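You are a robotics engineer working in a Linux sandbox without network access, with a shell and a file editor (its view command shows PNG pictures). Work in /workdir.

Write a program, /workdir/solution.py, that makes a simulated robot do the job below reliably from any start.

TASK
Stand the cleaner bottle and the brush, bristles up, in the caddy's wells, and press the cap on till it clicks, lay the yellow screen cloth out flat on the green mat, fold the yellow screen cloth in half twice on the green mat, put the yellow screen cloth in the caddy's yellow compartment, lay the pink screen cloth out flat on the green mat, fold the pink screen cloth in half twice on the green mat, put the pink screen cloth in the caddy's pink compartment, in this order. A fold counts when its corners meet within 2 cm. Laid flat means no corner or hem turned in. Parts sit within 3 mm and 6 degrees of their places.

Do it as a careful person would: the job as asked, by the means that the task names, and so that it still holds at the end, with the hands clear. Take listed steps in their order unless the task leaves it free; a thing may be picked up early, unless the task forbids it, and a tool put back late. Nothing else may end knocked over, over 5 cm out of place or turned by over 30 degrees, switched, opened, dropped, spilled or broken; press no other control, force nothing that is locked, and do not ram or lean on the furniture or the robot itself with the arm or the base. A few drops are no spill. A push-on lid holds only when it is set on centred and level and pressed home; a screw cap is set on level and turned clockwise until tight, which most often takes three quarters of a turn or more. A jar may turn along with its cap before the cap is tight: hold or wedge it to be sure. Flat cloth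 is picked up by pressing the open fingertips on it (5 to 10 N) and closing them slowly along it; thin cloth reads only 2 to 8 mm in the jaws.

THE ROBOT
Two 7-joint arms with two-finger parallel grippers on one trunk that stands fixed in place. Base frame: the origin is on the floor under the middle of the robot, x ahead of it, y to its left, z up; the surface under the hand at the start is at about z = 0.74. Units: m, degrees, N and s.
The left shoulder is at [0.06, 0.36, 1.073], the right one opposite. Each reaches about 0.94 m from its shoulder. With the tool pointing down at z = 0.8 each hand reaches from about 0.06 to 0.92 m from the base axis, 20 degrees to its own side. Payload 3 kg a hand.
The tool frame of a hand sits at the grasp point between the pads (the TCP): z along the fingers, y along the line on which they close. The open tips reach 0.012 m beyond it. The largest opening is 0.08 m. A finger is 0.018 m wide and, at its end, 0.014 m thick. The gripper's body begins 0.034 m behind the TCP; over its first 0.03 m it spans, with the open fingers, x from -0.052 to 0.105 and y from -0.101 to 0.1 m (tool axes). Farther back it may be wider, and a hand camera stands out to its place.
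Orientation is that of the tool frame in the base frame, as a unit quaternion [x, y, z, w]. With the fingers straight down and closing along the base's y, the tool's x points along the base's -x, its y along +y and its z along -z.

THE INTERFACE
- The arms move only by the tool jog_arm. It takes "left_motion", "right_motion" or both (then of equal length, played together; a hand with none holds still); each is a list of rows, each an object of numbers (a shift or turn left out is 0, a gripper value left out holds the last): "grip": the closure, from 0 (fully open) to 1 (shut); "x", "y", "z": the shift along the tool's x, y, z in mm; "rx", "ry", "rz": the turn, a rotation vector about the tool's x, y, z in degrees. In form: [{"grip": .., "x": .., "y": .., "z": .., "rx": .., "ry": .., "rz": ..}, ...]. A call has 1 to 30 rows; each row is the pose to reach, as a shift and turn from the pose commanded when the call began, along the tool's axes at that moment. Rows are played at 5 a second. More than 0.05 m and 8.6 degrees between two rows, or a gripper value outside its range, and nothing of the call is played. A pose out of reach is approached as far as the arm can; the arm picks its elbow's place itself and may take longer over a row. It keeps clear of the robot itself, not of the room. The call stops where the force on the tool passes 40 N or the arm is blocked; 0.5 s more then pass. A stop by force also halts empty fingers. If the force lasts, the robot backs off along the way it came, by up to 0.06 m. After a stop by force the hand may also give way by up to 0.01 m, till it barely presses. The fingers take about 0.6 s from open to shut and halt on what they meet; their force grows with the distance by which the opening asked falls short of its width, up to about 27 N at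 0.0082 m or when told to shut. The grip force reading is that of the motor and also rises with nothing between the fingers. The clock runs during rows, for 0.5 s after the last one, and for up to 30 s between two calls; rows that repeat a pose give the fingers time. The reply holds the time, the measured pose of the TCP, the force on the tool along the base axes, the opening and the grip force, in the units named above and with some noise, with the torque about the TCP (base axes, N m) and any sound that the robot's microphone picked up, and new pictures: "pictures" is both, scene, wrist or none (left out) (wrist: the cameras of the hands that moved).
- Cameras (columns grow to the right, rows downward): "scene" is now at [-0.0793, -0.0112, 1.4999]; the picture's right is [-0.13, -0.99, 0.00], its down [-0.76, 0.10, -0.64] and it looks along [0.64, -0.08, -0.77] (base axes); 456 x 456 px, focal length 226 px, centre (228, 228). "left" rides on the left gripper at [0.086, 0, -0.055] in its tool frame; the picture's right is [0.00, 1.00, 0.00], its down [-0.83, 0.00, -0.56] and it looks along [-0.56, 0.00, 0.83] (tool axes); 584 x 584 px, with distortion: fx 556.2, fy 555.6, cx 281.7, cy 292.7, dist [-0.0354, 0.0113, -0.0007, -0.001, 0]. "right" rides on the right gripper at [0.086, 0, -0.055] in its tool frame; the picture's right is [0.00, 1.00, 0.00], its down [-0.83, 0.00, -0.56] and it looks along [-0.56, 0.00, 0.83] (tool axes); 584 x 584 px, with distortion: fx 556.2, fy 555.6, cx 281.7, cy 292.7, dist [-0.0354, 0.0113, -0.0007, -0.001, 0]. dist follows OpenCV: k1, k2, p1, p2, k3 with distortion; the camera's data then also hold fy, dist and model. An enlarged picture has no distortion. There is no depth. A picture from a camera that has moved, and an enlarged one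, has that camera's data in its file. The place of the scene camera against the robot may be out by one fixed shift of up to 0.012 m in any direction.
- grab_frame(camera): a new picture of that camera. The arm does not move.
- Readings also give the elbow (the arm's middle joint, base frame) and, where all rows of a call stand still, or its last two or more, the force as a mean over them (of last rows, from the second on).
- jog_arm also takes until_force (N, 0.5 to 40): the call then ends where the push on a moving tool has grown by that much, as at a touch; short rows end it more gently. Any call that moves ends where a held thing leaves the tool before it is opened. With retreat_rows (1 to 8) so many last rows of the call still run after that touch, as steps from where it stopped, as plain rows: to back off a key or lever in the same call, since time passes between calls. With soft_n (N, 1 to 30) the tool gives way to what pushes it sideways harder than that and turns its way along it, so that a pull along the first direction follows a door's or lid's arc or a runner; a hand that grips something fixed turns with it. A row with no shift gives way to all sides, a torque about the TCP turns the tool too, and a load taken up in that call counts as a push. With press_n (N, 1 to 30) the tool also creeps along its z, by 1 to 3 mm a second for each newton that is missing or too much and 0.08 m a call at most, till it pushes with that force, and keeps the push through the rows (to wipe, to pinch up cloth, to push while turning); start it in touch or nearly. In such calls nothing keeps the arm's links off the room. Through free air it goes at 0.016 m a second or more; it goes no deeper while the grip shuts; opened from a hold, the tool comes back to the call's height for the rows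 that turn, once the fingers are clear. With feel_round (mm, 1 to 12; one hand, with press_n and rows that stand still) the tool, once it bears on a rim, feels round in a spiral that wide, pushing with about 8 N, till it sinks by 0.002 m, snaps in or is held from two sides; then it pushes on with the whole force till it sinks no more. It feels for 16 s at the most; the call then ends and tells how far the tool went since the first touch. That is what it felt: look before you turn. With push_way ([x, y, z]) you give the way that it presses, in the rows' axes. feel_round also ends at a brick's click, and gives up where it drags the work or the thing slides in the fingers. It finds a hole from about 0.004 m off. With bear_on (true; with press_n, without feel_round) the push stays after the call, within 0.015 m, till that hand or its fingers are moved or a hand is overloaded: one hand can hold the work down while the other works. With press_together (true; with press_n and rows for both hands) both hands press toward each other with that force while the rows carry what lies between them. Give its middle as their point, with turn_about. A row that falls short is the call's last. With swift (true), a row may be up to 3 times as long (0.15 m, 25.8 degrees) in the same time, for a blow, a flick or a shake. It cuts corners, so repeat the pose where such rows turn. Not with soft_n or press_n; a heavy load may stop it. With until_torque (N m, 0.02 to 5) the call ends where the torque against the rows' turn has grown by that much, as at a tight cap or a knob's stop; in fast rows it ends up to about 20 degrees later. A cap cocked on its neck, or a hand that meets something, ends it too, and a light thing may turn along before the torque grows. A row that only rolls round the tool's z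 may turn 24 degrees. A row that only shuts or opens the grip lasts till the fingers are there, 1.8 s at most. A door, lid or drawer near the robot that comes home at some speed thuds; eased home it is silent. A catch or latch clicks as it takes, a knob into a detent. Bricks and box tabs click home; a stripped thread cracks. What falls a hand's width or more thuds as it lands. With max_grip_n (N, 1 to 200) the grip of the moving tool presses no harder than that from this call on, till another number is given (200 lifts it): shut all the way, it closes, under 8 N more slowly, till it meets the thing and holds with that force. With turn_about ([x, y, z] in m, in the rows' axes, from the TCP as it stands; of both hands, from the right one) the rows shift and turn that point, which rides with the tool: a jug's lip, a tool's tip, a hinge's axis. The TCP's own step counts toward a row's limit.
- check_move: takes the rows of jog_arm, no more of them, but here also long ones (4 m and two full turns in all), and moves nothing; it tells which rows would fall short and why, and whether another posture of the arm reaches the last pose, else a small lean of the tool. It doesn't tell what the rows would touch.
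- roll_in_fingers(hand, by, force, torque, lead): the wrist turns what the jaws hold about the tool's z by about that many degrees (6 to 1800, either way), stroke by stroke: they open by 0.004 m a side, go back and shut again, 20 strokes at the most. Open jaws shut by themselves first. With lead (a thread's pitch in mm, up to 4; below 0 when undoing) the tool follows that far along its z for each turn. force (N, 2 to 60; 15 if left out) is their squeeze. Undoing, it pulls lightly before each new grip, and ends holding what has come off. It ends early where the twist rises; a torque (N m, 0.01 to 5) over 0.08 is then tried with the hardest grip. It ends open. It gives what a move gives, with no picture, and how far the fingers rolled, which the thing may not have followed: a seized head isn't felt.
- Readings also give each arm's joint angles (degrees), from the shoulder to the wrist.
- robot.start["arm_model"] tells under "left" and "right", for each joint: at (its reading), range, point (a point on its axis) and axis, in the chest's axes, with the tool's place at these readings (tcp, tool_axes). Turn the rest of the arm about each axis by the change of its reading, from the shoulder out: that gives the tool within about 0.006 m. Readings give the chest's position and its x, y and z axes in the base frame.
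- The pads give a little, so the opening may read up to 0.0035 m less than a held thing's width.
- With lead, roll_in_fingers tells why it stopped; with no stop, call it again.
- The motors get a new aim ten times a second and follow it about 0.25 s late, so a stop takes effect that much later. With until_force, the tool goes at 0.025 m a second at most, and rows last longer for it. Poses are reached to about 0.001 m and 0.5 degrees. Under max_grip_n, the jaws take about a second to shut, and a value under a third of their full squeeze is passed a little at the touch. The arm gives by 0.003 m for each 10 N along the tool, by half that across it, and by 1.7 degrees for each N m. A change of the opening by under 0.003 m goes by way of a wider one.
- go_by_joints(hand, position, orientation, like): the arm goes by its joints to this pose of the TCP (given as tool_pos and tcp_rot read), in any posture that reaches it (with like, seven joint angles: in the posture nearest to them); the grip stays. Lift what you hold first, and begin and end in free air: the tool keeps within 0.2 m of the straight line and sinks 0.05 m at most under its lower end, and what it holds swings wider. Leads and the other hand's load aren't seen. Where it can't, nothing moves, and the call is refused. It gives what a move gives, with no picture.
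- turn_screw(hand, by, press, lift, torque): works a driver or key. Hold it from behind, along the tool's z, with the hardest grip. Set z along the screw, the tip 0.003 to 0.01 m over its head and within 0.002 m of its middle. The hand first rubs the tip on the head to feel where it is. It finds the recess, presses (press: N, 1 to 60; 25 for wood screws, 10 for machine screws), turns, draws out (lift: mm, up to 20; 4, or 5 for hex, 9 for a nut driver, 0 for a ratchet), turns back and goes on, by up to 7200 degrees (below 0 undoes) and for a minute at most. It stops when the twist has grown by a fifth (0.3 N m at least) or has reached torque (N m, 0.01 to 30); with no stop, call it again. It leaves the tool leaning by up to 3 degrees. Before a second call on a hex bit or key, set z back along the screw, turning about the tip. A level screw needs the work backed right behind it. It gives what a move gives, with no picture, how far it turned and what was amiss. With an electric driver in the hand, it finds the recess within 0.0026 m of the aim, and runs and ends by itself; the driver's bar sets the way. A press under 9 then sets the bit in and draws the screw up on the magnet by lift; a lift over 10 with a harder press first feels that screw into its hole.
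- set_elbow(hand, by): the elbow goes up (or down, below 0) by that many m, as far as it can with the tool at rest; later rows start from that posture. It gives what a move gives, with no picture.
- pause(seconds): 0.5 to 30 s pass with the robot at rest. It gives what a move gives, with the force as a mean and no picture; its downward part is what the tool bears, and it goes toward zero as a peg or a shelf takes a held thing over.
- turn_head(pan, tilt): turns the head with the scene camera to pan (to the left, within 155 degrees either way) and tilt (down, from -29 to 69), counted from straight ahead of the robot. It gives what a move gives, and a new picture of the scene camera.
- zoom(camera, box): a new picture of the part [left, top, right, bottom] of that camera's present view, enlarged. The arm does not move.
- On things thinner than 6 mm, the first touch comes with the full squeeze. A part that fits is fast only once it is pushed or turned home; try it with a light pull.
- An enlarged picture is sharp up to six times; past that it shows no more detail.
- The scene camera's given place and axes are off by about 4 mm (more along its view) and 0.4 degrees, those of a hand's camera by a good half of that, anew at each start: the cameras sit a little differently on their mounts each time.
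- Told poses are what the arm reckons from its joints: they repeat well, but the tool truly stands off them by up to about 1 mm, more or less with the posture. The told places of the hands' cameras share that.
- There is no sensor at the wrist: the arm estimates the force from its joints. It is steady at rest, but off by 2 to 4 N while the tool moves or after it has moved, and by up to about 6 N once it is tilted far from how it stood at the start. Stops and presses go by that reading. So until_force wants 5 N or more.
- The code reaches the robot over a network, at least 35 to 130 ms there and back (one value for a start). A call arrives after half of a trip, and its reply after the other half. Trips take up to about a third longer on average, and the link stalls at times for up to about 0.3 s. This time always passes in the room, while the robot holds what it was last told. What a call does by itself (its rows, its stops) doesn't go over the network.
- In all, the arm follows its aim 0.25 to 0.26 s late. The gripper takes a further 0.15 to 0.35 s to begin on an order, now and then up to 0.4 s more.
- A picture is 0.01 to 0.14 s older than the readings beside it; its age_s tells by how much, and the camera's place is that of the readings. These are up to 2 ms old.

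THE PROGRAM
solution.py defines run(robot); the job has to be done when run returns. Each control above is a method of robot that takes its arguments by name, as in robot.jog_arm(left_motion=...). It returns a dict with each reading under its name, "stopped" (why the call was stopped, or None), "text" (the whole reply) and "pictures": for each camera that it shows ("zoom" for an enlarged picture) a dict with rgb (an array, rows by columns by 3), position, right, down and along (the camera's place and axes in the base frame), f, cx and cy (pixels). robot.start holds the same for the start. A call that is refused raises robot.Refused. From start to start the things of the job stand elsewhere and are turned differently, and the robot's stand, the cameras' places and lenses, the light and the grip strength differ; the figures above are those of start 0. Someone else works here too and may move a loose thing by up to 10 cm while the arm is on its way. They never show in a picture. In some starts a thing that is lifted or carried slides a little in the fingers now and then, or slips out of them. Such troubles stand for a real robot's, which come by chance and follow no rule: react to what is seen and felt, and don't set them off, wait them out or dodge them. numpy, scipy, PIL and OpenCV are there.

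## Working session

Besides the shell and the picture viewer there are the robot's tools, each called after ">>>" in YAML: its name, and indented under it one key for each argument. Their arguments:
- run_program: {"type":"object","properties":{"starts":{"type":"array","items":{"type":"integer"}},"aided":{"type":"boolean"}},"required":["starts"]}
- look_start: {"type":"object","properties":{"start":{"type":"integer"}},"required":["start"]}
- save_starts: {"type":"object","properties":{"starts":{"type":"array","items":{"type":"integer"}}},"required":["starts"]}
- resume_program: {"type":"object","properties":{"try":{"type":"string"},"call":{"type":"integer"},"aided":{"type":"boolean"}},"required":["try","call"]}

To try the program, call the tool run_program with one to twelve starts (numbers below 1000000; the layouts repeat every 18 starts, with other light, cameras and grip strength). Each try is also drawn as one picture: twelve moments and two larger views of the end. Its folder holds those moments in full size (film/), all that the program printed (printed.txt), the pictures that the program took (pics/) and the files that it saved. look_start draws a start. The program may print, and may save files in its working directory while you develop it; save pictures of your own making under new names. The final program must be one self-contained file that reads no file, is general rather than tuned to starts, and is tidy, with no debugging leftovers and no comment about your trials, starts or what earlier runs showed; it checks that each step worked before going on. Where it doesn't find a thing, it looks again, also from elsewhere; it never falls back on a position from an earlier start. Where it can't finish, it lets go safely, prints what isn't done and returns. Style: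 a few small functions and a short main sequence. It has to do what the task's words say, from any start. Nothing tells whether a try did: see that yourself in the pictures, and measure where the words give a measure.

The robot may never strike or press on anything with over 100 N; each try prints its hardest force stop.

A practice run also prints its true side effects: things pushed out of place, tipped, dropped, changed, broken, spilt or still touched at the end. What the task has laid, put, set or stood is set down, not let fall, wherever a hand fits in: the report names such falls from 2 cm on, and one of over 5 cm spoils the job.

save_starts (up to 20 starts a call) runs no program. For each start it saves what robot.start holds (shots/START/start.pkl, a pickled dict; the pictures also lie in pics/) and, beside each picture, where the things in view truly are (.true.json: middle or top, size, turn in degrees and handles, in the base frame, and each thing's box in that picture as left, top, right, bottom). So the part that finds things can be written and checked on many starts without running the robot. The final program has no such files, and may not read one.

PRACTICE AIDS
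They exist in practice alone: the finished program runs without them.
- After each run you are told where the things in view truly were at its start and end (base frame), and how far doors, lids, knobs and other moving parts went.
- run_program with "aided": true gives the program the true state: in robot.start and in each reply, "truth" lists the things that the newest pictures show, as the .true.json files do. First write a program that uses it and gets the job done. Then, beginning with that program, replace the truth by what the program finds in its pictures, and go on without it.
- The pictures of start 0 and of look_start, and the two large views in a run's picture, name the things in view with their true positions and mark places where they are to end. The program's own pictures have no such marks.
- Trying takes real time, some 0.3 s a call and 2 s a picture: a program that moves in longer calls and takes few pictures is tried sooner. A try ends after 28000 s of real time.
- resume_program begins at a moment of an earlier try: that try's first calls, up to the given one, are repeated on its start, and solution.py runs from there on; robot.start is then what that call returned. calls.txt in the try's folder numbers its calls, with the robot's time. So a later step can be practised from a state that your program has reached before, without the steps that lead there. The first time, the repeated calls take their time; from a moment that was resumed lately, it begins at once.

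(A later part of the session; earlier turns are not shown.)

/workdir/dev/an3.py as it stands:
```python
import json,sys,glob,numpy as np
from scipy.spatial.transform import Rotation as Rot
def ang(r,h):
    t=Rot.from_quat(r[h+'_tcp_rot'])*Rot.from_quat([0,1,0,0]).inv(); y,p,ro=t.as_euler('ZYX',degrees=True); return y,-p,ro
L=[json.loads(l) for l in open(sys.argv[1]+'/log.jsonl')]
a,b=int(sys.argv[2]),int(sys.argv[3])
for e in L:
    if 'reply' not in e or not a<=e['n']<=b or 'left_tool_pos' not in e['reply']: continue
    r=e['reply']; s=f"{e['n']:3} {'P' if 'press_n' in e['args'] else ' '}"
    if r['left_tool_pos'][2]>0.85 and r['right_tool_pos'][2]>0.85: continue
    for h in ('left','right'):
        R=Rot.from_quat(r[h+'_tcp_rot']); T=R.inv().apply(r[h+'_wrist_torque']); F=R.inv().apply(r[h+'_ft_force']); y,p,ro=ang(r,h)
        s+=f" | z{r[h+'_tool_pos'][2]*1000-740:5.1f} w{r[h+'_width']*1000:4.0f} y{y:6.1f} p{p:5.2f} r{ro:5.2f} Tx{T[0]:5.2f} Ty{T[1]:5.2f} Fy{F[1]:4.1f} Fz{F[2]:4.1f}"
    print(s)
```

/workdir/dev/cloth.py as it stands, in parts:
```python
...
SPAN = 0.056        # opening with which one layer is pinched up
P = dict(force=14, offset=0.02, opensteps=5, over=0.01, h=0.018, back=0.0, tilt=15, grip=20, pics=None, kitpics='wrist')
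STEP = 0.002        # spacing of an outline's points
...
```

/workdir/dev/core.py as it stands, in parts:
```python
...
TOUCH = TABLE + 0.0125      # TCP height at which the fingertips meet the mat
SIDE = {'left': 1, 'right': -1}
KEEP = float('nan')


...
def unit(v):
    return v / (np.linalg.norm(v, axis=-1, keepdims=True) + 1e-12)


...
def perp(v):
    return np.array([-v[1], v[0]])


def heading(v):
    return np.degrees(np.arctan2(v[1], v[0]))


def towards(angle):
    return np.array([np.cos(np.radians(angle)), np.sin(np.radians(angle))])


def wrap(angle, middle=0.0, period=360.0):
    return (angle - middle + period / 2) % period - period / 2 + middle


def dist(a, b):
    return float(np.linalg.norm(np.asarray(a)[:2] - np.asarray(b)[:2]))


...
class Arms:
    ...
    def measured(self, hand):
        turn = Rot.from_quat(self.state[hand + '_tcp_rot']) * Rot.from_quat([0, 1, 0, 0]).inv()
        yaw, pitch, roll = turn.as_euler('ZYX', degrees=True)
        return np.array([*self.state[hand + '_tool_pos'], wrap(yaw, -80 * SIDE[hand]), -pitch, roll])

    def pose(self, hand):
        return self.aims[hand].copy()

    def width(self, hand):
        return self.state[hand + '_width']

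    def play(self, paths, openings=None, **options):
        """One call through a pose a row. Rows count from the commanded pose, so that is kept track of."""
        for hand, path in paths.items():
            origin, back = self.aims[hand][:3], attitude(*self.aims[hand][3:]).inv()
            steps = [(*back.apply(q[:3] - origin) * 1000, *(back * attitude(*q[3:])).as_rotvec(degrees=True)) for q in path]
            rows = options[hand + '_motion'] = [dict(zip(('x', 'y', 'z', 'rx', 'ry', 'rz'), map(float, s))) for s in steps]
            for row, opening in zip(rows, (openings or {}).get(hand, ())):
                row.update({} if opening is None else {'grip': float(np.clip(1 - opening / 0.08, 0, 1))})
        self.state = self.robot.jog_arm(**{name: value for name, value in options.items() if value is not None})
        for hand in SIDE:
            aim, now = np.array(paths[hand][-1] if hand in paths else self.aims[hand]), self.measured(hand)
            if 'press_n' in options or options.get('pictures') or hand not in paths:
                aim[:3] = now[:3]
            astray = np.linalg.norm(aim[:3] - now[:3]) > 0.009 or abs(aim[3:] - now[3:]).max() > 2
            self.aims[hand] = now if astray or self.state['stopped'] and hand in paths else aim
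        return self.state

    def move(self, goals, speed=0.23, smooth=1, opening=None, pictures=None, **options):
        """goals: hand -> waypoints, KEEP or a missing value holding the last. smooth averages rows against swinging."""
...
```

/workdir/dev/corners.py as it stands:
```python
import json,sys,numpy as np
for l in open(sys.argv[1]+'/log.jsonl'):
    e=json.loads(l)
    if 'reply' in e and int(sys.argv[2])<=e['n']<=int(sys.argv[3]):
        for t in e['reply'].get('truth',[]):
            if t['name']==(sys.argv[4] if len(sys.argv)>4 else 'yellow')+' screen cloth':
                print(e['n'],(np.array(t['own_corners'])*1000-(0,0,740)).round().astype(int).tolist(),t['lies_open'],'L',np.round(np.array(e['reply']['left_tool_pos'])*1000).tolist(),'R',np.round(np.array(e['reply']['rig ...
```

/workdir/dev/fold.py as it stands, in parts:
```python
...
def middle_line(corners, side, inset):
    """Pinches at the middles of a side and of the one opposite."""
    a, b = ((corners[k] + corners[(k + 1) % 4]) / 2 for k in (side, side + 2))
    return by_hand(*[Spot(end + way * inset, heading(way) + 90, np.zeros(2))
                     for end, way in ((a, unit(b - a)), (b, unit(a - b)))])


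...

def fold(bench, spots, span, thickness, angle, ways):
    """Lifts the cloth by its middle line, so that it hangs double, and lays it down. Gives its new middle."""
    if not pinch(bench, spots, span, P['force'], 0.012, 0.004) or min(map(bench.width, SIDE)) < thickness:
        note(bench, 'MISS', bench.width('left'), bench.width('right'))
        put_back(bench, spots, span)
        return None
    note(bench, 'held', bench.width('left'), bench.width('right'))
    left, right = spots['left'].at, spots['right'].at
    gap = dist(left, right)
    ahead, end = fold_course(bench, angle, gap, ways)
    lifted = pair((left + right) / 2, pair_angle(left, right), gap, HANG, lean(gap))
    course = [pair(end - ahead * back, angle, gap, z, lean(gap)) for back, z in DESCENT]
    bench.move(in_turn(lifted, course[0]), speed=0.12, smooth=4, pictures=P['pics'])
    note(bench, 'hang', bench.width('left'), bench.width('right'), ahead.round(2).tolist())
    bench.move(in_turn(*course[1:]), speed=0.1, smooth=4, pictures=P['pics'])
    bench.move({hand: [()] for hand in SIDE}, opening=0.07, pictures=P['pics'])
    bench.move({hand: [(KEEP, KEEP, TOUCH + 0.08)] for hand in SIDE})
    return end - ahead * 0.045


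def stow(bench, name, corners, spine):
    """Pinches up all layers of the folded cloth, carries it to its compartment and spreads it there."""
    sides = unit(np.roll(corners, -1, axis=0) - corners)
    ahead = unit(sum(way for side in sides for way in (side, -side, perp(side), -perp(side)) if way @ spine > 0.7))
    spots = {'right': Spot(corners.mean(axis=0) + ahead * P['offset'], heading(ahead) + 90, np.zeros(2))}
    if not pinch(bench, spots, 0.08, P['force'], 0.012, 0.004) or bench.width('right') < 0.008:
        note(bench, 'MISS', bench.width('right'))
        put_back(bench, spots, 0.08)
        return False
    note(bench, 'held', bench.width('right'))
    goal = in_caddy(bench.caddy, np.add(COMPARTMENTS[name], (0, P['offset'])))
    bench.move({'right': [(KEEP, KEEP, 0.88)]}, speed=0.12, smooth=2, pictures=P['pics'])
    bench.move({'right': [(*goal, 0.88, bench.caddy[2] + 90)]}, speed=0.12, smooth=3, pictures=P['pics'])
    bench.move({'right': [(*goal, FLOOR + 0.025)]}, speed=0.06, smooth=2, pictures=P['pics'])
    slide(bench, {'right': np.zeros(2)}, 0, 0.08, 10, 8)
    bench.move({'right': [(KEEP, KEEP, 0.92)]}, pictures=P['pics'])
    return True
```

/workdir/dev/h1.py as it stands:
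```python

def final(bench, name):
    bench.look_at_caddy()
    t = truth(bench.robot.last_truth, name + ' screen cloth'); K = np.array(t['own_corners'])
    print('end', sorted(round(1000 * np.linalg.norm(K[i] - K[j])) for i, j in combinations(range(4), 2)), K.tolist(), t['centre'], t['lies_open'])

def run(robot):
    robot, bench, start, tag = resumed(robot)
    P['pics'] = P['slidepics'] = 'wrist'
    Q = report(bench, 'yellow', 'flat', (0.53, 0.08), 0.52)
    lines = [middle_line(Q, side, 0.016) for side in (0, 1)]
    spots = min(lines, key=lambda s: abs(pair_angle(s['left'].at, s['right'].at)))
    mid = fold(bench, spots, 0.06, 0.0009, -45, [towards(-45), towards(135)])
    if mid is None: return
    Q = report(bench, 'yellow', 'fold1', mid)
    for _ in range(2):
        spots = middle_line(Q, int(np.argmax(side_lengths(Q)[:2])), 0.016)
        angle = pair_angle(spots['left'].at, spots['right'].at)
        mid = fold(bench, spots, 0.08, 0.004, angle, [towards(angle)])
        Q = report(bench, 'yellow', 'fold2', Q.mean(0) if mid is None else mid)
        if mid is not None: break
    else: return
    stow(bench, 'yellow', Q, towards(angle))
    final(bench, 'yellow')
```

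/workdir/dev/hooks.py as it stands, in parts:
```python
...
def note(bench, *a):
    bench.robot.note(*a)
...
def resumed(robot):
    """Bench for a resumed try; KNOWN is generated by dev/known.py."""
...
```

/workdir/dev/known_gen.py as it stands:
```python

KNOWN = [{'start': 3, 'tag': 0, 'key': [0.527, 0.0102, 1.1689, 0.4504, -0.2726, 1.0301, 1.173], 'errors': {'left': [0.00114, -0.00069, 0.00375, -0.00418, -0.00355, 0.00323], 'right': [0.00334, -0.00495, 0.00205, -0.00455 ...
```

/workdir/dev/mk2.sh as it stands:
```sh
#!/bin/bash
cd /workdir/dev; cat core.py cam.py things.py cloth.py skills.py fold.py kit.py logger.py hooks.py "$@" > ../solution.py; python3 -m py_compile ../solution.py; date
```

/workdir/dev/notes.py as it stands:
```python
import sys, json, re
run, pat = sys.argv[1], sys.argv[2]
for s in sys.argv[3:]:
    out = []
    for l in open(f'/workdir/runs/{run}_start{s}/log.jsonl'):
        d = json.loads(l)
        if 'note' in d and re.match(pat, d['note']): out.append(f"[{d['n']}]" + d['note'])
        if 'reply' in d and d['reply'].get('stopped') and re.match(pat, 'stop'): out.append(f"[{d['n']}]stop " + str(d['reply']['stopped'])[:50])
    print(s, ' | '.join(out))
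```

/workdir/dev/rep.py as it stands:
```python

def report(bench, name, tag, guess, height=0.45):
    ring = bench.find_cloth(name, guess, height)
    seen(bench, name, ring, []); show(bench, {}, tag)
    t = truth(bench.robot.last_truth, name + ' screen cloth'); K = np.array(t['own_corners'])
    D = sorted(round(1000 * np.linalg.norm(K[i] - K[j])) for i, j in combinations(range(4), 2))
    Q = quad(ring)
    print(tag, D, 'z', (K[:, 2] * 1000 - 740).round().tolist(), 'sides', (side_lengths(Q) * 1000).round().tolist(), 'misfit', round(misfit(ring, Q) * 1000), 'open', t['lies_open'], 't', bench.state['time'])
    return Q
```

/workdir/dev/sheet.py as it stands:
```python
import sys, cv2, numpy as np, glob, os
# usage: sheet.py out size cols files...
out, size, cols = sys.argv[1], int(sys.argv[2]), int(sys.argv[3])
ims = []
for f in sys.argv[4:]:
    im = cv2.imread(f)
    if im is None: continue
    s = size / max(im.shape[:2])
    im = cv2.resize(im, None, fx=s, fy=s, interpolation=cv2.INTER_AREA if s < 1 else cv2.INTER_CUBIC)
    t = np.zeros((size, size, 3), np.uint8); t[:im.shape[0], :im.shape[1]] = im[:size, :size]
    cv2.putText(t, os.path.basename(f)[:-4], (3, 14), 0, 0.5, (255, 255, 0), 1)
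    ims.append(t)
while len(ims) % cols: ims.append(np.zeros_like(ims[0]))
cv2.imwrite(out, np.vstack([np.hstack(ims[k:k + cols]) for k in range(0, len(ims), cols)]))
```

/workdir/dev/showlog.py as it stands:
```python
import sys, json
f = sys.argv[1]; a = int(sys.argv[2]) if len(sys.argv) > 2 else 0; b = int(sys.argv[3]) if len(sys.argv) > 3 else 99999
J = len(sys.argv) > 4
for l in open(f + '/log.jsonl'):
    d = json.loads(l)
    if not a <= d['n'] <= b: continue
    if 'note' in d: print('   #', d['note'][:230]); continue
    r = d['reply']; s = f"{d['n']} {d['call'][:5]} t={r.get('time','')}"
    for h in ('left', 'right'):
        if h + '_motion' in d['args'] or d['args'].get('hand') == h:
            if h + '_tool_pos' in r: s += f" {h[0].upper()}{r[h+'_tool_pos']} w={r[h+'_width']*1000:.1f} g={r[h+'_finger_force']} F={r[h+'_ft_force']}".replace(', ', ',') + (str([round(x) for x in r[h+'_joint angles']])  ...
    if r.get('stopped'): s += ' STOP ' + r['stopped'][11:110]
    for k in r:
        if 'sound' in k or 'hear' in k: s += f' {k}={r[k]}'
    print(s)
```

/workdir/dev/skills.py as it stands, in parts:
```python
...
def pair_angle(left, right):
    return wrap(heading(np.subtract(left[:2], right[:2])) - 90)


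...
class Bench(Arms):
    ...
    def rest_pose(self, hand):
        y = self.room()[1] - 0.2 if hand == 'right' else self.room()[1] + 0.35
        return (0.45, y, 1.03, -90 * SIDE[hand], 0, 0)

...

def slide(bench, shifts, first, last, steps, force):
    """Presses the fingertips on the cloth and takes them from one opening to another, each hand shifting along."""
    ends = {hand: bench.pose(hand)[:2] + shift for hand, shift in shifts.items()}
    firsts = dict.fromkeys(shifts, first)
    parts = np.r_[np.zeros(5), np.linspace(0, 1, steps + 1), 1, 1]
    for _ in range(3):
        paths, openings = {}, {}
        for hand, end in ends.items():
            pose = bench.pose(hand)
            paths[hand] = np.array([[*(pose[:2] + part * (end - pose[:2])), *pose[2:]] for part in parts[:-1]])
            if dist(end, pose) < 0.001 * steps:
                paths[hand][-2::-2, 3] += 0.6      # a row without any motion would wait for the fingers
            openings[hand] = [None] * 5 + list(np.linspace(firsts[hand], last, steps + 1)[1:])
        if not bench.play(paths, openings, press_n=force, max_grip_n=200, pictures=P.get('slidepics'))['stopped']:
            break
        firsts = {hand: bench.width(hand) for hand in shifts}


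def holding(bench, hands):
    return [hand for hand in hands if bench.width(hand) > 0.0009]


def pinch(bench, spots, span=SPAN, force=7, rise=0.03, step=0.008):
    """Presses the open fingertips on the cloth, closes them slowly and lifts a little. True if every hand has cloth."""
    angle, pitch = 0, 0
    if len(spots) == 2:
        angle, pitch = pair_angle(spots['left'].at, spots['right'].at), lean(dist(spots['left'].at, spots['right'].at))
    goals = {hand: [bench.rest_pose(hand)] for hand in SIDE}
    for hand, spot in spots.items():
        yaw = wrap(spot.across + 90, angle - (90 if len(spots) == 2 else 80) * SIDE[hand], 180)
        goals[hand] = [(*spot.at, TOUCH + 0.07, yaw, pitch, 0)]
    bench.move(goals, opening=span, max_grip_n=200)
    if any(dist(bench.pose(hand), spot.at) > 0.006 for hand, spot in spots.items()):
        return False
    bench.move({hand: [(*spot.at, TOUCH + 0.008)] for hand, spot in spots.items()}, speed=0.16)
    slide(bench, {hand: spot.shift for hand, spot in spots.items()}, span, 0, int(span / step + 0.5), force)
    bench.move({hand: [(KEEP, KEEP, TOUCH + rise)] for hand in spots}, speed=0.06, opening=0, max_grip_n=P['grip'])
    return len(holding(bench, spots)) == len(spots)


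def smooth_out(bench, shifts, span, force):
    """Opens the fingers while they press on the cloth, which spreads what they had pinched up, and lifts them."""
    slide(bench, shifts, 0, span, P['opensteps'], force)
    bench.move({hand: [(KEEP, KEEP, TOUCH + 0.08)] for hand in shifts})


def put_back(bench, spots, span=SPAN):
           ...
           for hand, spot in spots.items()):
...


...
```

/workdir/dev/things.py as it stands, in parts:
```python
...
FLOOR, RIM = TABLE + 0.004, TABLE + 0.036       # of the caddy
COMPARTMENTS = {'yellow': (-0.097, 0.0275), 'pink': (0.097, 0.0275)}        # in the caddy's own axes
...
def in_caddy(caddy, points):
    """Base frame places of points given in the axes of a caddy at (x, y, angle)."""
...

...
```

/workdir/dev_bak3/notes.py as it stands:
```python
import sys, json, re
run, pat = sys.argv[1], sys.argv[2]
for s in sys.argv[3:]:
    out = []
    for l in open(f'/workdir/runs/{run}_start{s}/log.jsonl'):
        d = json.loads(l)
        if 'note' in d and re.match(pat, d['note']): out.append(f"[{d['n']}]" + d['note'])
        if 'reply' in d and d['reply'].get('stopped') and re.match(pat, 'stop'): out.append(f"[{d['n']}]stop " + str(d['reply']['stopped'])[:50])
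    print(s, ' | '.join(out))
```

View /workdir/view/a.png

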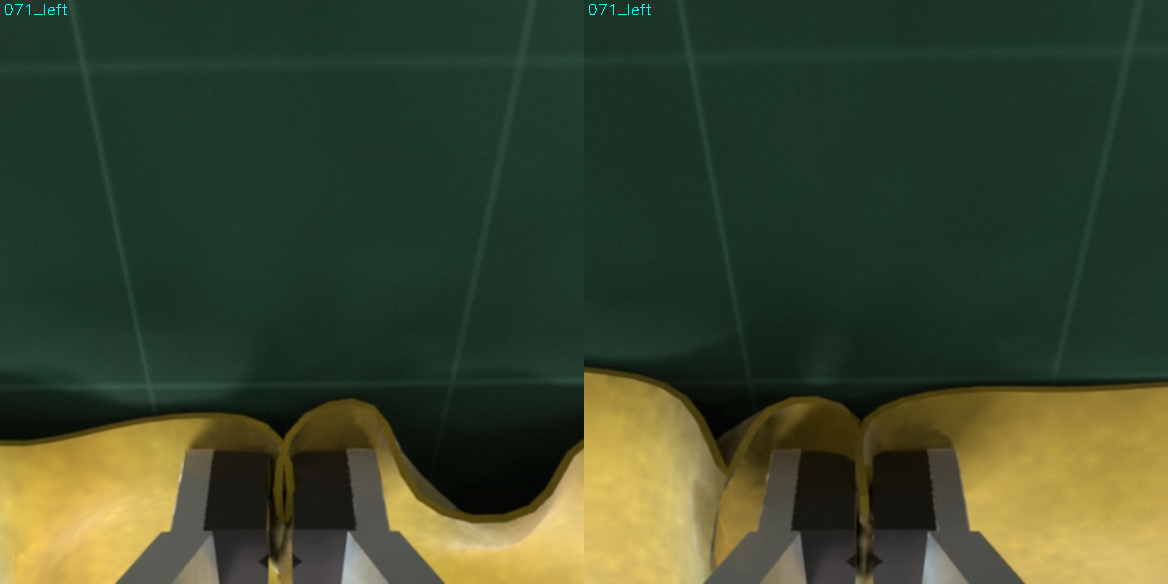

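```bash
cd /workdir/dev; python3 - <<'EOF'
s = open('core.py').read()
s = s.replace('''                aim[:3] = now[:3]
''', '''                aim[:3] = now[:3] - (0, 0, GIVE * options.get('press_n', 0) * (hand in paths))
''')
s = s.replace("KEEP = float('nan')", "KEEP = float('nan')\nGIVE = 0.00035      # of a pressing arm, in m per N")
open('core.py', 'w').write(s)
EOF
cat > h2.py <<'EOF'

def run(robot):
    robot, bench, start, tag = resumed(robot)
    Q = np.array([[671, -70], [379, -74], [382, 220], [672, 222]]) / 1000
    spots = min([middle_line(Q, side, 0.016) for side in (0, 1)], key=lambda s: abs(pair_angle(s['left'].at, s['right'].at)))
    bench.move({h: [(*s.at, TOUCH + 0.07, wrap(s.across + 90, -90 * SIDE[h], 180), 0, 0), (*s.at, TOUCH + 0.006)] for h, s in spots.items()}, opening=0.06)
    bench.play({h: [bench.pose(h)] * 6 for h in SIDE}, press_n=10, pictures='wrist')
    for a in (0.06, 0.048, 0.036, 0.024, 0.012):
        paths = {h: np.array([bench.pose(h)] * 4) for h in SIDE}
        for h in SIDE: paths[h][-2::-2, 3] += 0.6
        bench.play(paths, {h: [a - 0.004, a - 0.008, a - 0.012] for h in SIDE}, pictures='both')
    bench.move({h: [(KEEP, KEEP, TOUCH + 0.012)] for h in SIDE}, speed=0.06, opening=0, max_grip_n=20, pictures='both')
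    bench.move({h: [(KEEP, KEEP, TOUCH + 0.05)] for h in SIDE}, speed=0.06, pictures='both')
EOF
./mk2.sh known_gen.py rep.py h2.py
```

```text
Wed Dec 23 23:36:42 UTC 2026
```

>>> resume_program:
  try: "runs/024_start3"
  call: 47
  aided: true

```text
start 3: the program ran to its end; ended at 133 s after 9 calls; force stops 0; side effects: kit yellow is still touched; picture: runs/029_start3/film.png
truly, at the start (base frame, m): cleaning caddy middle [0.591, -0.241, 0.758], turned -90.0 degrees; screen cleaner bottle middle [0.541, -0.241, 0.803], turned -90.0 degrees; dusting brush middle [0.641, -0.181, 0.791], turned -90.0 degrees; bottle cap middle [0.446, -0.176, 0.76], turned 90.0 degrees; yellow screen cloth middle [0.489, 0.358, 0.758], its own corners [[0.429, 0.288, 0.741], [0.477, 0.364, 0.741], [0.534, 0.458, 0.741], [0.571, 0.385, 0.753]], 21% lying open; green mat top [0.607, -0.075, 0.74], turned -90.0 degrees; caddy's yellow compartment top [0.494, -0.214, 0.744], turned -90.0 degrees; pink screen cloth middle [0.725, 0.354, 0.761], its own corners [[0.634, 0.305, 0.741], [0.67, 0.413, 0.742], [0.682, 0.453, 0.769], [0.799, 0.278, 0.767]], 27% lying open; caddy's pink compartment top [0.688, -0.214, 0.744], turned -90.0 degrees; orange t-shirt middle [0.57, -0.547, 0.793], its own corners (two of the hem, then the upper outer ends) [[0.691, -0.526, 0.795], [0.687, -0.591, 0.79], [0.6, -0.618, 0.791], [0.605, -0.475, 0.793]], the middle of its top edge [0.696, -0.547, 0.789], 28% lying open; folded orange t-shirt middle [0.58, -0.553, 0.771], turned -89.0 degrees; folded orange t-shirt middle [0.588, -0.548, 0.75], turned -91.0 degrees
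truly, at the end (base frame, m): cleaning caddy middle [0.591, -0.241, 0.758], turned -90.0 degrees; screen cleaner bottle middle [0.541, -0.241, 0.803], turned -90.0 degrees; bottle cap middle [0.446, -0.176, 0.76], turned 90.0 degrees; yellow screen cloth middle [0.521, 0.078, 0.759], its own corners [[0.634, -0.062, 0.741], [0.414, -0.073, 0.741], [0.42, 0.224, 0.741], [0.614, 0.23, 0.741]], 72% lying open; caddy's yellow compartment top [0.494, -0.214, 0.744], turned -90.0 degrees; pink screen cloth middle [0.752, 0.434, 0.756], its own corners [[0.713, 0.381, 0.741], [0.729, 0.419, 0.741], [0.765, 0.501, 0.743], [0.765, 0.44, 0.798]], 17% lying open
```

```bash
cd /workdir; python3 dev/corners.py runs/029_start3 1 21;  python3 dev/an3.py runs/029_start3 0 10; P=runs/029_start3/pics; python3 dev/sheet.py view/a.png 200 8 $(ls $P/*left.png | tail -8) $(ls $P/*right.png | tail -8)
```

```text
1 [[671, -70, 1], [379, -74, 1], [382, 220, 1], [672, 222, 1]] 0.99 L [527.0, 206.0, 759.0] R [525.0, -56.0, 759.0]
2 [[671, -70, 1], [380, -74, 1], [382, 220, 1], [672, 222, 1]] 0.99 L [527.0, 205.0, 754.0] R [525.0, -56.0, 754.0]
3 [[670, -72, 1], [387, -76, 1], [387, 221, 1], [669, 224, 1]] 0.99 L [527.0, 205.0, 754.0] R [526.0, -56.0, 754.0]
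4 [[664, -72, 1], [393, -77, 1], [392, 221, 1], [663, 225, 1]] 0.93 L [527.0, 205.0, 754.0] R [525.0, -56.0, 754.0]
5 [[658, -72, 1], [398, -76, 1], [399, 223, 1], [657, 225, 1]] 0.91 L [527.0, 205.0, 754.0] R [525.0, -55.0, 754.0]
6 [[652, -71, 1], [405, -75, 1], [408, 224, 1], [649, 226, 1]] 0.86 L [527.0, 205.0, 754.0] R [525.0, -55.0, 754.0]
7 [[653, -65, 1], [405, -75, 1], [407, 223, 1], [615, 228, 1]] 0.81 L [527.0, 205.0, 754.0] R [526.0, -55.0, 754.0]
8 [[653, -64, 1], [400, -73, 1], [407, 223, 1], [608, 228, 1]] 0.8 L [526.0, 206.0, 760.0] R [524.0, -56.0, 760.0]
9 [[634, -62, 1], [414, -73, 1], [420, 224, 1], [614, 230, 1]] 0.72 L [526.0, 206.0, 802.0] R [525.0, -57.0, 802.0]
  1   | z 18.7 w  60 y -90.4 p-0.32 r-0.33 Tx-0.03 Ty-0.09 Fy-0.8 Fz 0.0 | z 19.0 w  60 y  89.4 p-0.08 r 0.08 Tx-0.12 Ty-0.04 Fy 1.5 Fz-0.6
  2 P | z 13.9 w  60 y -90.3 p-0.32 r-0.16 Tx 0.22 Ty-0.15 Fy 0.5 Fz-9.8 | z 14.2 w  60 y  89.5 p 0.08 r-0.08 Tx 0.03 Ty-0.13 Fy 4.6 Fz-9.8
  3   | z 13.9 w  51 y -90.3 p 0.08 r 0.08 Tx 0.32 Ty-0.06 Fy 1.7 Fz-10.4 | z 14.2 w  48 y  89.8 p 0.32 r-0.16 Tx-0.20 Ty 0.08 Fy 2.9 Fz-10.5
  4   | z 13.9 w  36 y -90.2 p 0.24 r 0.08 Tx 0.26 Ty 0.09 Fy-0.9 Fz-11.2 | z 14.2 w  36 y  89.7 p 0.24 r-0.24 Tx-0.18 Ty 0.00 Fy 2.8 Fz-8.9
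  5   | z 13.9 w  24 y -90.6 p 0.24 r 0.24 Tx 0.21 Ty-0.39 Fy-0.4 Fz-11.7 | z 14.2 w  24 y  90.0 p 0.16 r-0.32 Tx-0.17 Ty-0.01 Fy 1.6 Fz-9.3
  6   | z 13.9 w  12 y -90.2 p-0.08 r 0.24 Tx 0.10 Ty-0.15 Fy-0.7 Fz-10.1 | z 14.2 w  12 y  89.7 p 0.33 r-0.32 Tx-0.25 Ty 0.06 Fy 0.9 Fz-9.8
  7   | z 13.9 w   3 y -90.2 p-0.08 r 0.08 Tx-0.02 Ty 0.01 Fy-0.4 Fz-9.4 | z 14.1 w   4 y  90.0 p 0.24 r-0.41 Tx-0.29 Ty 0.14 Fy-1.7 Fz-9.5
  8   | z 20.3 w   3 y -90.6 p-0.08 r-0.08 Tx 0.08 Ty-0.11 Fy-0.4 Fz-0.6 | z 20.1 w   3 y  89.7 p 0.08 r-0.08 Tx-0.23 Ty-0.06 Fy-0.6 Fz 0.0
  9   | z 62.4 w   3 y -90.6 p-0.08 r-0.08 Tx 0.25 Ty-0.27 Fy 0.7 Fz-0.5 | z 62.3 w   3 y  89.7 p 0.08 r-0.08 Tx 0.07 Ty-0.04 Fy 2.0 Fz 0.7
```

View /workdir/view/a.png

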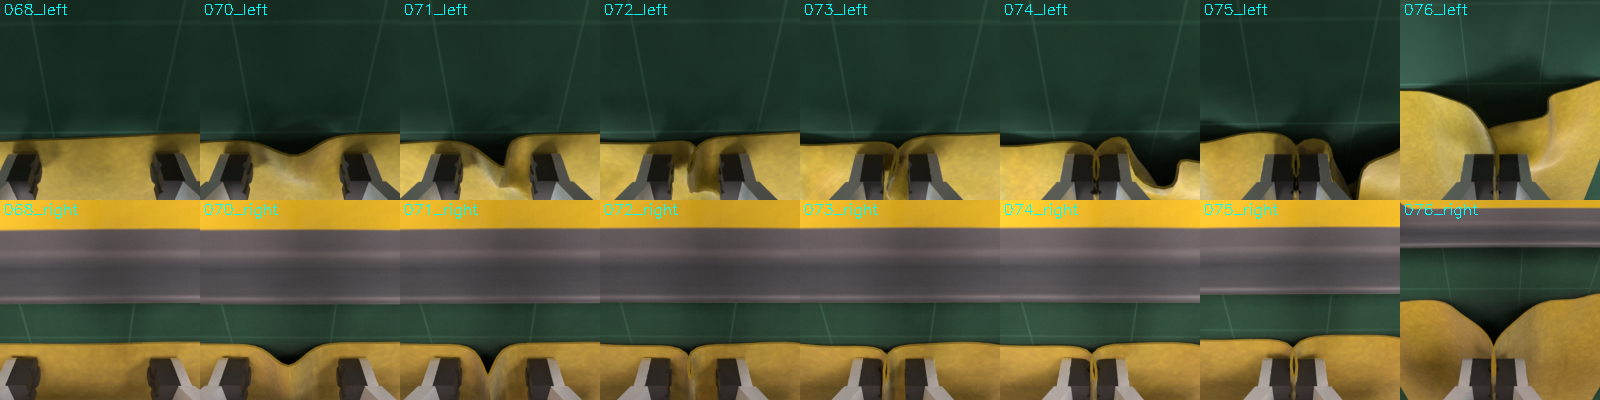

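```bash
cd /workdir/dev; python3 - <<'EOF'
s = open('skills.py').read()
a = s.index("    slide(bench, {hand: spot.shift for"); b = s.index("    return len(holding(bench, spots))")
s = s[:a] + '''    slide(bench, {hand: spot.shift * (1 - ajar / span) for hand, spot in spots.items()}, span, ajar, int((span - ajar) / step + 0.5), force)
    # squeezed while it is pressed on the mat, the cloth would rear up beside the fingers
    eased = {hand: np.r_[bench.pose(hand)[:2], bench.measured(hand)[2] + 0.003, bench.pose(hand)[3:]] for hand in spots}
    bench.play({hand: [pose] * 3 + [pose + (0, 0, rise * part, 0, 0, 0) for part in (0.3, 1)] for hand, pose in eased.items()},
               dict.fromkeys(spots, [None, None, 0]), max_grip_n=P['grip'], pictures=P.get('slidepics'))
''' + s[b:]
s = s.replace("rise=0.03, step=0.008):", "rise=0.025, step=0.008, ajar=0.013):")
open('skills.py', 'w').write(s)
s = open('fold.py').read()
s = s.replace("P['force'], 0.012, 0.004) or min", "P['force'], 0.008, 0.005, 0.013 if thickness < 0.002 else 0.016) or min")
s = s.replace("P['force'], 0.012, 0.004) or bench.width('right') < 0.008", "P['force'], 0.008, 0.005, 0.024) or bench.width('right') < 0.005")
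open('fold.py', 'w').write(s)
s = open('cloth.py').read()
s = s.replace("force=14", "force=10")
open('cloth.py', 'w').write(s)
s = open('h1.py').read()
s = s.replace("0.08, 0.004, angle", "0.08, 0.0031, angle")
open('h1.py', 'w').write(s)
EOF
./mk2.sh known_gen.py rep.py h1.py
```

```text
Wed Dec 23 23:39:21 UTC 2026
```

>>> resume_program:
  try: "runs/024_start3"
  call: 47
  aided: true

```text
start 3: the program ran to its end; ended at 196 s after 28 calls; force stops 0; side effects: none; picture: runs/030_start3/film.png
truly, at the start (base frame, m): cleaning caddy middle [0.591, -0.241, 0.758], turned -90.0 degrees; screen cleaner bottle middle [0.541, -0.241, 0.803], turned -90.0 degrees; dusting brush middle [0.641, -0.181, 0.791], turned -90.0 degrees; bottle cap middle [0.446, -0.176, 0.76], turned 90.0 degrees; yellow screen cloth middle [0.489, 0.358, 0.758], its own corners [[0.429, 0.288, 0.741], [0.477, 0.364, 0.741], [0.534, 0.458, 0.741], [0.571, 0.385, 0.753]], 21% lying open; green mat top [0.607, -0.075, 0.74], turned -90.0 degrees; caddy's yellow compartment top [0.494, -0.214, 0.744], turned -90.0 degrees; pink screen cloth middle [0.725, 0.354, 0.761], its own corners [[0.634, 0.305, 0.741], [0.67, 0.413, 0.742], [0.682, 0.453, 0.769], [0.799, 0.278, 0.767]], 27% lying open; caddy's pink compartment top [0.688, -0.214, 0.744], turned -90.0 degrees; orange t-shirt middle [0.57, -0.547, 0.793], its own corners (two of the hem, then the upper outer ends) [[0.691, -0.526, 0.795], [0.687, -0.591, 0.79], [0.6, -0.618, 0.791], [0.605, -0.475, 0.793]], the middle of its top edge [0.696, -0.547, 0.789], 28% lying open; folded orange t-shirt middle [0.58, -0.553, 0.771], turned -89.0 degrees; folded orange t-shirt middle [0.588, -0.548, 0.75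], turned -91.0 degrees
truly, at the end (base frame, m): cleaning caddy middle [0.591, -0.241, 0.758], turned -90.0 degrees; screen cleaner bottle middle [0.541, -0.241, 0.803], turned -90.0 degrees; dusting brush middle [0.645, -0.179, 0.791], turned -107.0 degrees; bottle cap middle [0.446, -0.176, 0.76], turned 90.0 degrees; yellow screen cloth middle [0.517, 0.047, 0.746], its own corners [[0.424, 0.058, 0.742], [0.422, 0.065, 0.741], [0.429, 0.076, 0.741], [0.417, 0.023, 0.741]], 28% lying open; green mat top [0.607, -0.075, 0.74], turned -90.0 degrees; caddy's yellow compartment top [0.494, -0.214, 0.744], turned -90.0 degrees; pink screen cloth middle [0.752, 0.434, 0.756], its own corners [[0.713, 0.381, 0.741], [0.729, 0.419, 0.741], [0.765, 0.501, 0.743], [0.765, 0.44, 0.798]], 17% lying open; caddy's pink compartment top [0.688, -0.214, 0.744], turned -90.0 degrees; orange t-shirt middle [0.57, -0.547, 0.793], its own corners (two of the hem, then the upper outer ends) [[0.691, -0.526, 0.795], [0.687, -0.591, 0.79], [0.6, -0.618, 0.791], [0.605, -0.475, 0.793]], the middle of its top edge [0.696, -0.547, 0.789], 28% lying open; folded orange t-shirt middle [0.58, -0.553, 0.771], turned -89.0 degrees; folded orange t-shirt middle [0.588, -0.548, 0.75], turned -91.0 degrees
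flat [290, 292, 292, 294, 409, 416] z [1.0, 1.0, 1.0, 1.0] sides [291.0, 292.0, 298.0, 291.0] misfit 6 open 0.99 t 118.5
fold1 [5, 7, 296, 296, 298, 298] z [1.0, 1.0, 2.0, 1.0] sides [146.0, 298.0, 146.0, 298.0] misfit 6 open 0.52 t 149.4
fold2 [2, 13, 14, 46, 47, 57] z [2.0, 3.0, 1.0, 1.0] sides [152.0, 148.0, 152.0, 177.0] misfit 29 open 0.29 t 177.6
end [7, 13, 19, 36, 42, 54] [[0.424, 0.058, 0.742], [0.422, 0.065, 0.741], [0.429, 0.076, 0.741], [0.417, 0.023, 0.741]] [0.517, 0.047, 0.746] 0.28
```

```bash
cd /workdir; python3 dev/corners.py runs/030_start3 1 41 | cut -c1-110 | uniq -f1; python3 dev/notes.py 030 'held|MISS|hang|stop' 3; ls runs/030_start3/pics | grep png | tr '\n' ' '
```

```text
1 [[671, -70, 1], [379, -74, 1], [382, 220, 1], [672, 222, 1]] 0.99 L [530.0, 18.0, 1169.0] R [451.0, -273.0, 
2 [[671, -70, 1], [379, -74, 1], [382, 220, 1], [672, 222, 1]] 0.99 L [526.0, 205.0, 823.0] R [522.0, -58.0, 8
3 [[671, -70, 1], [379, -74, 1], [382, 220, 1], [672, 222, 1]] 0.99 L [526.0, 206.0, 761.0] R [522.0, -57.0, 7
4 [[653, -71, 1], [400, -72, 1], [408, 224, 1], [653, 224, 1]] 0.85 L [527.0, 205.0, 754.0] R [523.0, -55.0, 7
5 [[655, -71, 1], [401, -73, 1], [406, 224, 1], [654, 225, 1]] 0.86 L [528.0, 205.0, 754.0] R [524.0, -56.0, 7
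6 [[652, -74, 1], [397, -71, 1], [405, 225, 1], [654, 224, 1]] 0.87 L [526.0, 205.0, 764.0] R [523.0, -57.0, 7
7 [[366, 93, 20], [365, 96, 22], [567, 313, 23], [578, 298, 25]] 0.1 L [555.0, 297.0, 905.0] R [369.0, 112.0, 
8 [[419, 41, 1], [414, 43, 1], [625, 254, 2], [631, 249, 1]] 0.5 L [703.0, 149.0, 760.0] R [518.0, -37.0, 760.
9 [[419, 41, 1], [414, 43, 1], [625, 254, 2], [630, 249, 1]] 0.52 L [703.0, 149.0, 760.0] R [518.0, -37.0, 760
10 [[419, 41, 1], [414, 43, 1], [625, 254, 2], [630, 249, 1]] 0.52 L [703.0, 148.0, 832.0] R [518.0, -37.0, 83
11 [[419, 41, 1], [414, 43, 1], [625, 254, 2], [630, 249, 1]] 0.52 L [578.0, 27.0, 1099.0] R [449.0, -273.0, 1
12 [[419, 41, 1], [414, 43, 1], [625, 254, 2], [630, 249, 1]] 0.52 L [529.0, 138.0, 824.0] R [612.0, 60.0, 822
13 [[419, 41, 1], [415, 43, 1], [625, 253, 2], [630, 249, 1]] 0.52 L [529.0, 139.0, 760.0] R [612.0, 60.0, 760
14 [[441, 65, 1], [439, 66, 2], [601, 231, 2], [607, 229, 1]] 0.42 L [532.0, 137.0, 756.0] R [612.0, 62.0, 756
15 [[445, 68, 1], [442, 69, 2], [599, 225, 1], [622, 227, 1]] 0.4 L [530.0, 137.0, 765.0] R [610.0, 61.0, 764.
16 [[352, -27, 42], [350, -25, 45], [371, -12, 42], [392, -39, 11]] 0.07 L [370.0, -27.0, 906.0] R [452.0, -10
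17 [[430, 51, 2], [429, 51, 3], [437, 63, 1], [439, 6, 1]] 0.24 L [515.0, 125.0, 762.0] R [598.0, 47.0, 761.0]
18 [[422, 62, 2], [420, 63, 3], [431, 72, 1], [421, 16, 1]] 0.28 L [516.0, 124.0, 762.0] R [600.0, 46.0, 760.0
19 [[422, 62, 2], [420, 63, 3], [431, 72, 1], [421, 16, 1]] 0.29 L [516.0, 126.0, 830.0] R [600.0, 46.0, 832.0
20 [[422, 62, 2], [420, 63, 3], [431, 72, 1], [421, 16, 1]] 0.29 L [525.0, -6.0, 1096.0] R [449.0, -273.0, 103
21 [[422, 62, 2], [420, 63, 3], [431, 72, 1], [421, 16, 1]] 0.29 L [450.0, 277.0, 1030.0] R [533.0, 55.0, 823.
22 [[422, 62, 2], [421, 64, 3], [431, 72, 1], [421, 16, 1]] 0.29 L [450.0, 278.0, 1030.0] R [534.0, 56.0, 762.
23 [[437, 56, 2], [439, 61, 2], [445, 63, 1], [437, 8, 6]] 0.21 L [450.0, 277.0, 1030.0] R [534.0, 58.0, 757.0
24 [[444, 45, 5], [448, 57, 3], [443, 63, 1], [438, 6, 8]] 0.21 L [450.0, 277.0, 1030.0] R [533.0, 56.0, 765.0
25 [[444, 47, 7], [448, 57, 3], [443, 65, 1], [436, 8, 7]] 0.22 L [450.0, 277.0, 1030.0] R [533.0, 56.0, 759.0
26 [[424, 58, 2], [422, 65, 1], [429, 76, 1], [418, 23, 1]] 0.27 L [450.0, 277.0, 1030.0] R [534.0, 56.0, 757.
27 [[424, 58, 2], [422, 65, 1], [429, 76, 1], [417, 23, 1]] 0.28 L [450.0, 277.0, 1030.0] R [533.0, 56.0, 833.
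28 [[424, 58, 2], [422, 65, 1], [429, 76, 1], [417, 23, 1]] 0.28 L [450.0, 277.0, 1030.0] R [589.0, -362.0, 11
3 [4]stop stopped in row 16 (left hand): the held thing left | [6]held 0.0026 0.0026 | [7]hang 0.0026 0.0026 [0.71, -0.71] | [15]held 0.0042 0.004 | [16]hang 0.0042 0.004 [0.6899999976158142, 0.7200000286102295] | [24]MISS 0.0043
066_left.png 066_right.png 067_left.png 067_right.png 071_left.png 071_right.png 072_left.png 072_right.png 074_left.png 074_right.png 075_left.png 075_right.png 077_left.png 077_right.png 078_left.png 078_right.png 081_left.png 081_right.png 084_left.png 084_right.png 086_left.png 086_right.png 087_left.png 087_right.png 088_left.png 088_right.png 090_left.png 090_right.png 092_left.png 092_right.png 096_right.png 097_right.png 099_right.png 102_right.png 
```

```bash
cd /workdir; P=runs/030_start3/pics; python3 dev/sheet.py view/a.png 300 5 runs/030_start3/o[1-2].jpg $P/{084,086,087,088,090}_{left,right}.png $P/{096,097,099}_right.png; python3 dev/showlog.py runs/030_start3 4 6 | cut -c1-250; grep -o 'stopped in row 16[^"]*' runs/030_start3/log.jsonl | head -1 | cut -c1-300
```

```text
4 jog_a t=127.2 L[0.5273,0.2054,0.7542] w=16.0 g=0.1 F=[-0.1,-0.6,1.3] R[0.5232,-0.0549,0.7547] w=15.6 g=0.0 F=[0.5,0.2,0.3] STOP row 16 (left hand): the held thing left the tool; the commanded pose is now the measured one
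5 jog_a t=131.8 L[0.528,0.205,0.7537] w=12.3 g=1.8 F=[0.1,0.2,11.0] R[0.5238,-0.0555,0.7542] w=12.9 g=0.6 F=[0.3,1.6,8.2]
6 jog_a t=134.4 L[0.5265,0.2053,0.7644] w=2.6 g=25.2 F=[-0.2,0.8,1.3] R[0.5229,-0.0567,0.7643] w=2.6 g=20.2 F=[-0.2,-1.2,-0.6]
   # held 0.0026 0.0026
stopped in row 16 (left hand): the held thing left the tool; the commanded pose is now the measured one
```

View /workdir/view/a.png

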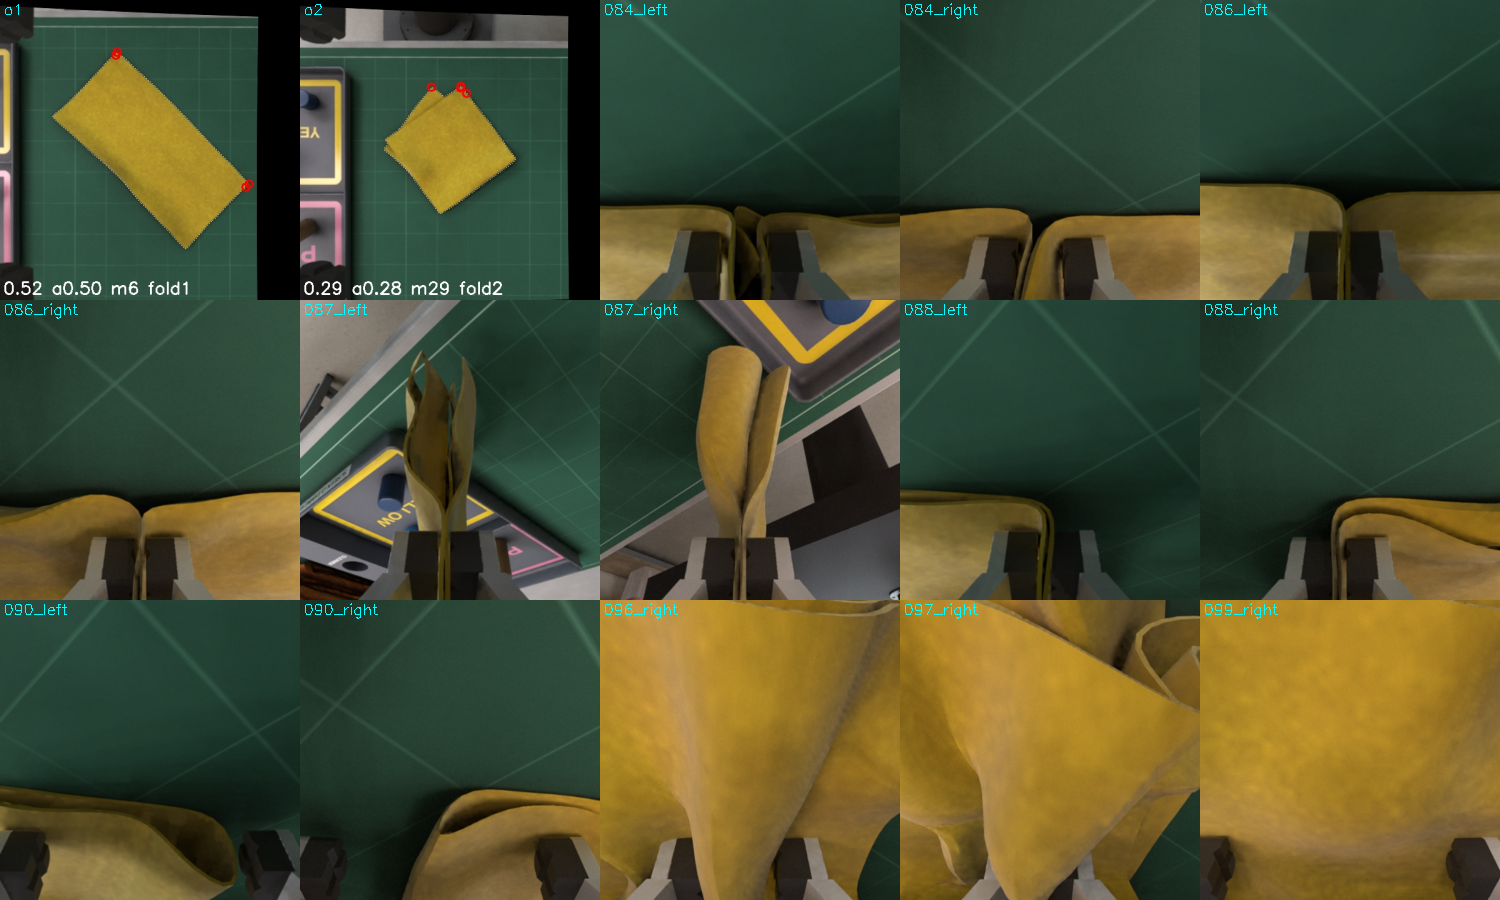

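```bash
cd /workdir/dev; python3 - <<'EOF'
s = open('skills.py').read()
a = s.index('def slide('); b = s.index('def holding')
s = s[:a] + '''def slide(bench, shifts, first, last, step, force, late=None):
    """Presses the fingertips on the cloth and takes them from one opening to another, each hand shifting along."""
    ends = {hand: bench.pose(hand)[:2] + shift for hand, shift in shifts.items()}
    firsts = dict.fromkeys(shifts, first)
    for _ in range(3):
        counts = {hand: int(abs(last - opening) / step + 0.5) for hand, opening in firsts.items()}
        waits = {hand: 5 + P['lead'] * (hand == late) for hand in shifts}
        rows = np.arange(max(counts[hand] + waits[hand] for hand in shifts) + 2)
        paths, openings = {}, {}
        for hand, end in ends.items():
            pose, parts = bench.pose(hand), np.clip((rows - waits[hand]) / max(counts[hand], 1), 0, 1)
            paths[hand] = np.array([[*(pose[:2] + part * (end - pose[:2])), *pose[2:]] for part in parts])
            if dist(end, pose) < 0.001 * counts[hand]:
                paths[hand][-2::-2, 3] += 0.6      # a row without any motion would wait for the fingers
            openings[hand] = [None] * waits[hand] + list(np.linspace(firsts[hand], last, counts[hand] + 1)[1:])
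        if not bench.play(paths, openings, press_n=force, max_grip_n=200, pictures=P.get('slidepics'))['stopped']:
            break
        firsts, late = {hand: bench.width(hand) for hand in shifts}, None
        if all(abs(opening - last) < 0.005 for opening in firsts.values()):
            break


''' + s[b:]
s = s.replace("span, ajar, int((span - ajar) / step + 0.5), force)", "span, ajar, step, force, late)")
s = s.replace("step=0.008, ajar=0.013):", "step=0.008, ajar=0.013, late=None):")
s = s.replace("slide(bench, shifts, 0, span, P['opensteps'], force)", "slide(bench, shifts, 0, span, span / 5, force)")
open('skills.py', 'w').write(s)
s = open('fold.py').read()
s = s.replace("thickness, angle, ways):", "thickness, angle, ways, late=None):").replace("else 0.016) or min", "else 0.016, late) or min")
s = s.replace("    return end - ahead * 0.045", "    return end - ahead * 0.045, ahead")
s = s.replace('''        put_back(bench, spots, span)
        return None''', '''        put_back(bench, spots, span)
        return None, None''')
a = s.index('def stow(')
s = s[:a] + '''def stow(bench, name, corners, spine):
    """Takes the folded cloth by the middle of its last fold and lays it into its compartment."""
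    k = max(range(4), key=lambda k: (corners[k] + corners[(k + 1) % 4]) @ spine)
    middle, ahead = (corners[k] + corners[(k + 1) % 4]) / 2, -perp(unit(corners[(k + 1) % 4] - corners[k]))
    yaw = wrap(heading(ahead) + 90, 80, 180)
    way = np.sign(towards(yaw - 90) @ ahead)
    span, depth, pitch = 0.06, P['depth'], -12
    at = middle + ahead * (span / 2 - depth)
    bench.move({'left': [bench.rest_pose('left')], 'right': [(*at, TOUCH + 0.07, yaw, pitch, -way * P['roll']), (*at, TOUCH + 0.014)]}, opening=span, max_grip_n=200)
    slide(bench, {'right': -ahead * (span - 0.014) / 2}, span, 0.014, 0.005, 7)
    eased = np.r_[bench.pose('right')[:2], bench.measured('right')[2] + 0.002, bench.pose('right')[3:]]
    bench.play({'right': [eased] * 4}, {'right': [None, None, 0]}, max_grip_n=20, pictures=P['pics'])
    note(bench, 'held', bench.width('right'))
    if bench.width('right') < 0.0025:
        return False
    bench.move({'right': [(*(middle - ahead * 0.07), 0.85, KEEP, KEEP, 0), (*(middle - ahead * 0.12), 0.93)]}, speed=0.1, smooth=3, pictures=P['pics'])
    centre, ahead = in_caddy(bench.caddy, np.add(COMPARTMENTS[name], (0, 0.005))), towards(bench.caddy[2]) * way
    course = [(*(centre + ahead * along), z, bench.caddy[2] + 90) for along, z in
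              ((-0.07, 0.93), (-0.07, 0.885), (-0.035, 0.85), (0.03, 0.79), (0.045, FLOOR + 0.021))]
    bench.move({'right': course[:1]}, speed=0.12, smooth=4, pictures=P['pics'])
    bench.move({'right': course[1:]}, speed=0.08, smooth=3, pictures=P['pics'])
    bench.move({'right': [()]}, opening=0.05, pictures=P['pics'])
    bench.move({'right': [(KEEP, KEEP, 0.92)]}, pictures=P['pics'])
    return True
'''
open('fold.py', 'w').write(s)
s = open('cloth.py').read()
s = s.replace("P = dict(", "P = dict(lead=5, depth=0.034, roll=4, ")
open('cloth.py', 'w').write(s)
s = open('h1.py').read()
s = s.replace("mid = fold(bench, spots, 0.06", "mid, spine = fold(bench, spots, 0.06")
s = s.replace("mid = fold(bench, spots, 0.08, 0.0031, angle, [towards(angle)])", "mid, _ = fold(bench, spots, 0.08, 0.0031, angle, [towards(angle)], min(SIDE, key=lambda h: spots[h].at @ spine))")
open('h1.py', 'w').write(s)
EOF
python3 - <<'EOF'
import numpy as np
from scipy.spatial.transform import Rotation as Rot
def attitude(yaw, pitch=0.0, roll=0.0): return Rot.from_euler('ZYX', [yaw, -pitch, roll], degrees=True) * Rot.from_quat([0, 1, 0, 0])
R=attitude(90,-12,10); print('tool y',R.apply([0,1,0]),'tool z',R.apply([0,0,1]),'tool x',R.apply([1,0,0]))
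EOF
```

```text
tool y [-0.98480775  0.03610349  0.16985355] tool z [-0.17364818 -0.20475305 -0.96328734] tool x [-2.42861287e-17 -9.78147601e-01  2.07911691e-01]
```

```bash
cd /workdir/dev; sed -i "s/pitch, -way \* P\['roll'\])/pitch, way * P['roll'])/" fold.py; ./mk2.sh known_gen.py rep.py h1.py
```

```text
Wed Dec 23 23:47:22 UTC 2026
```

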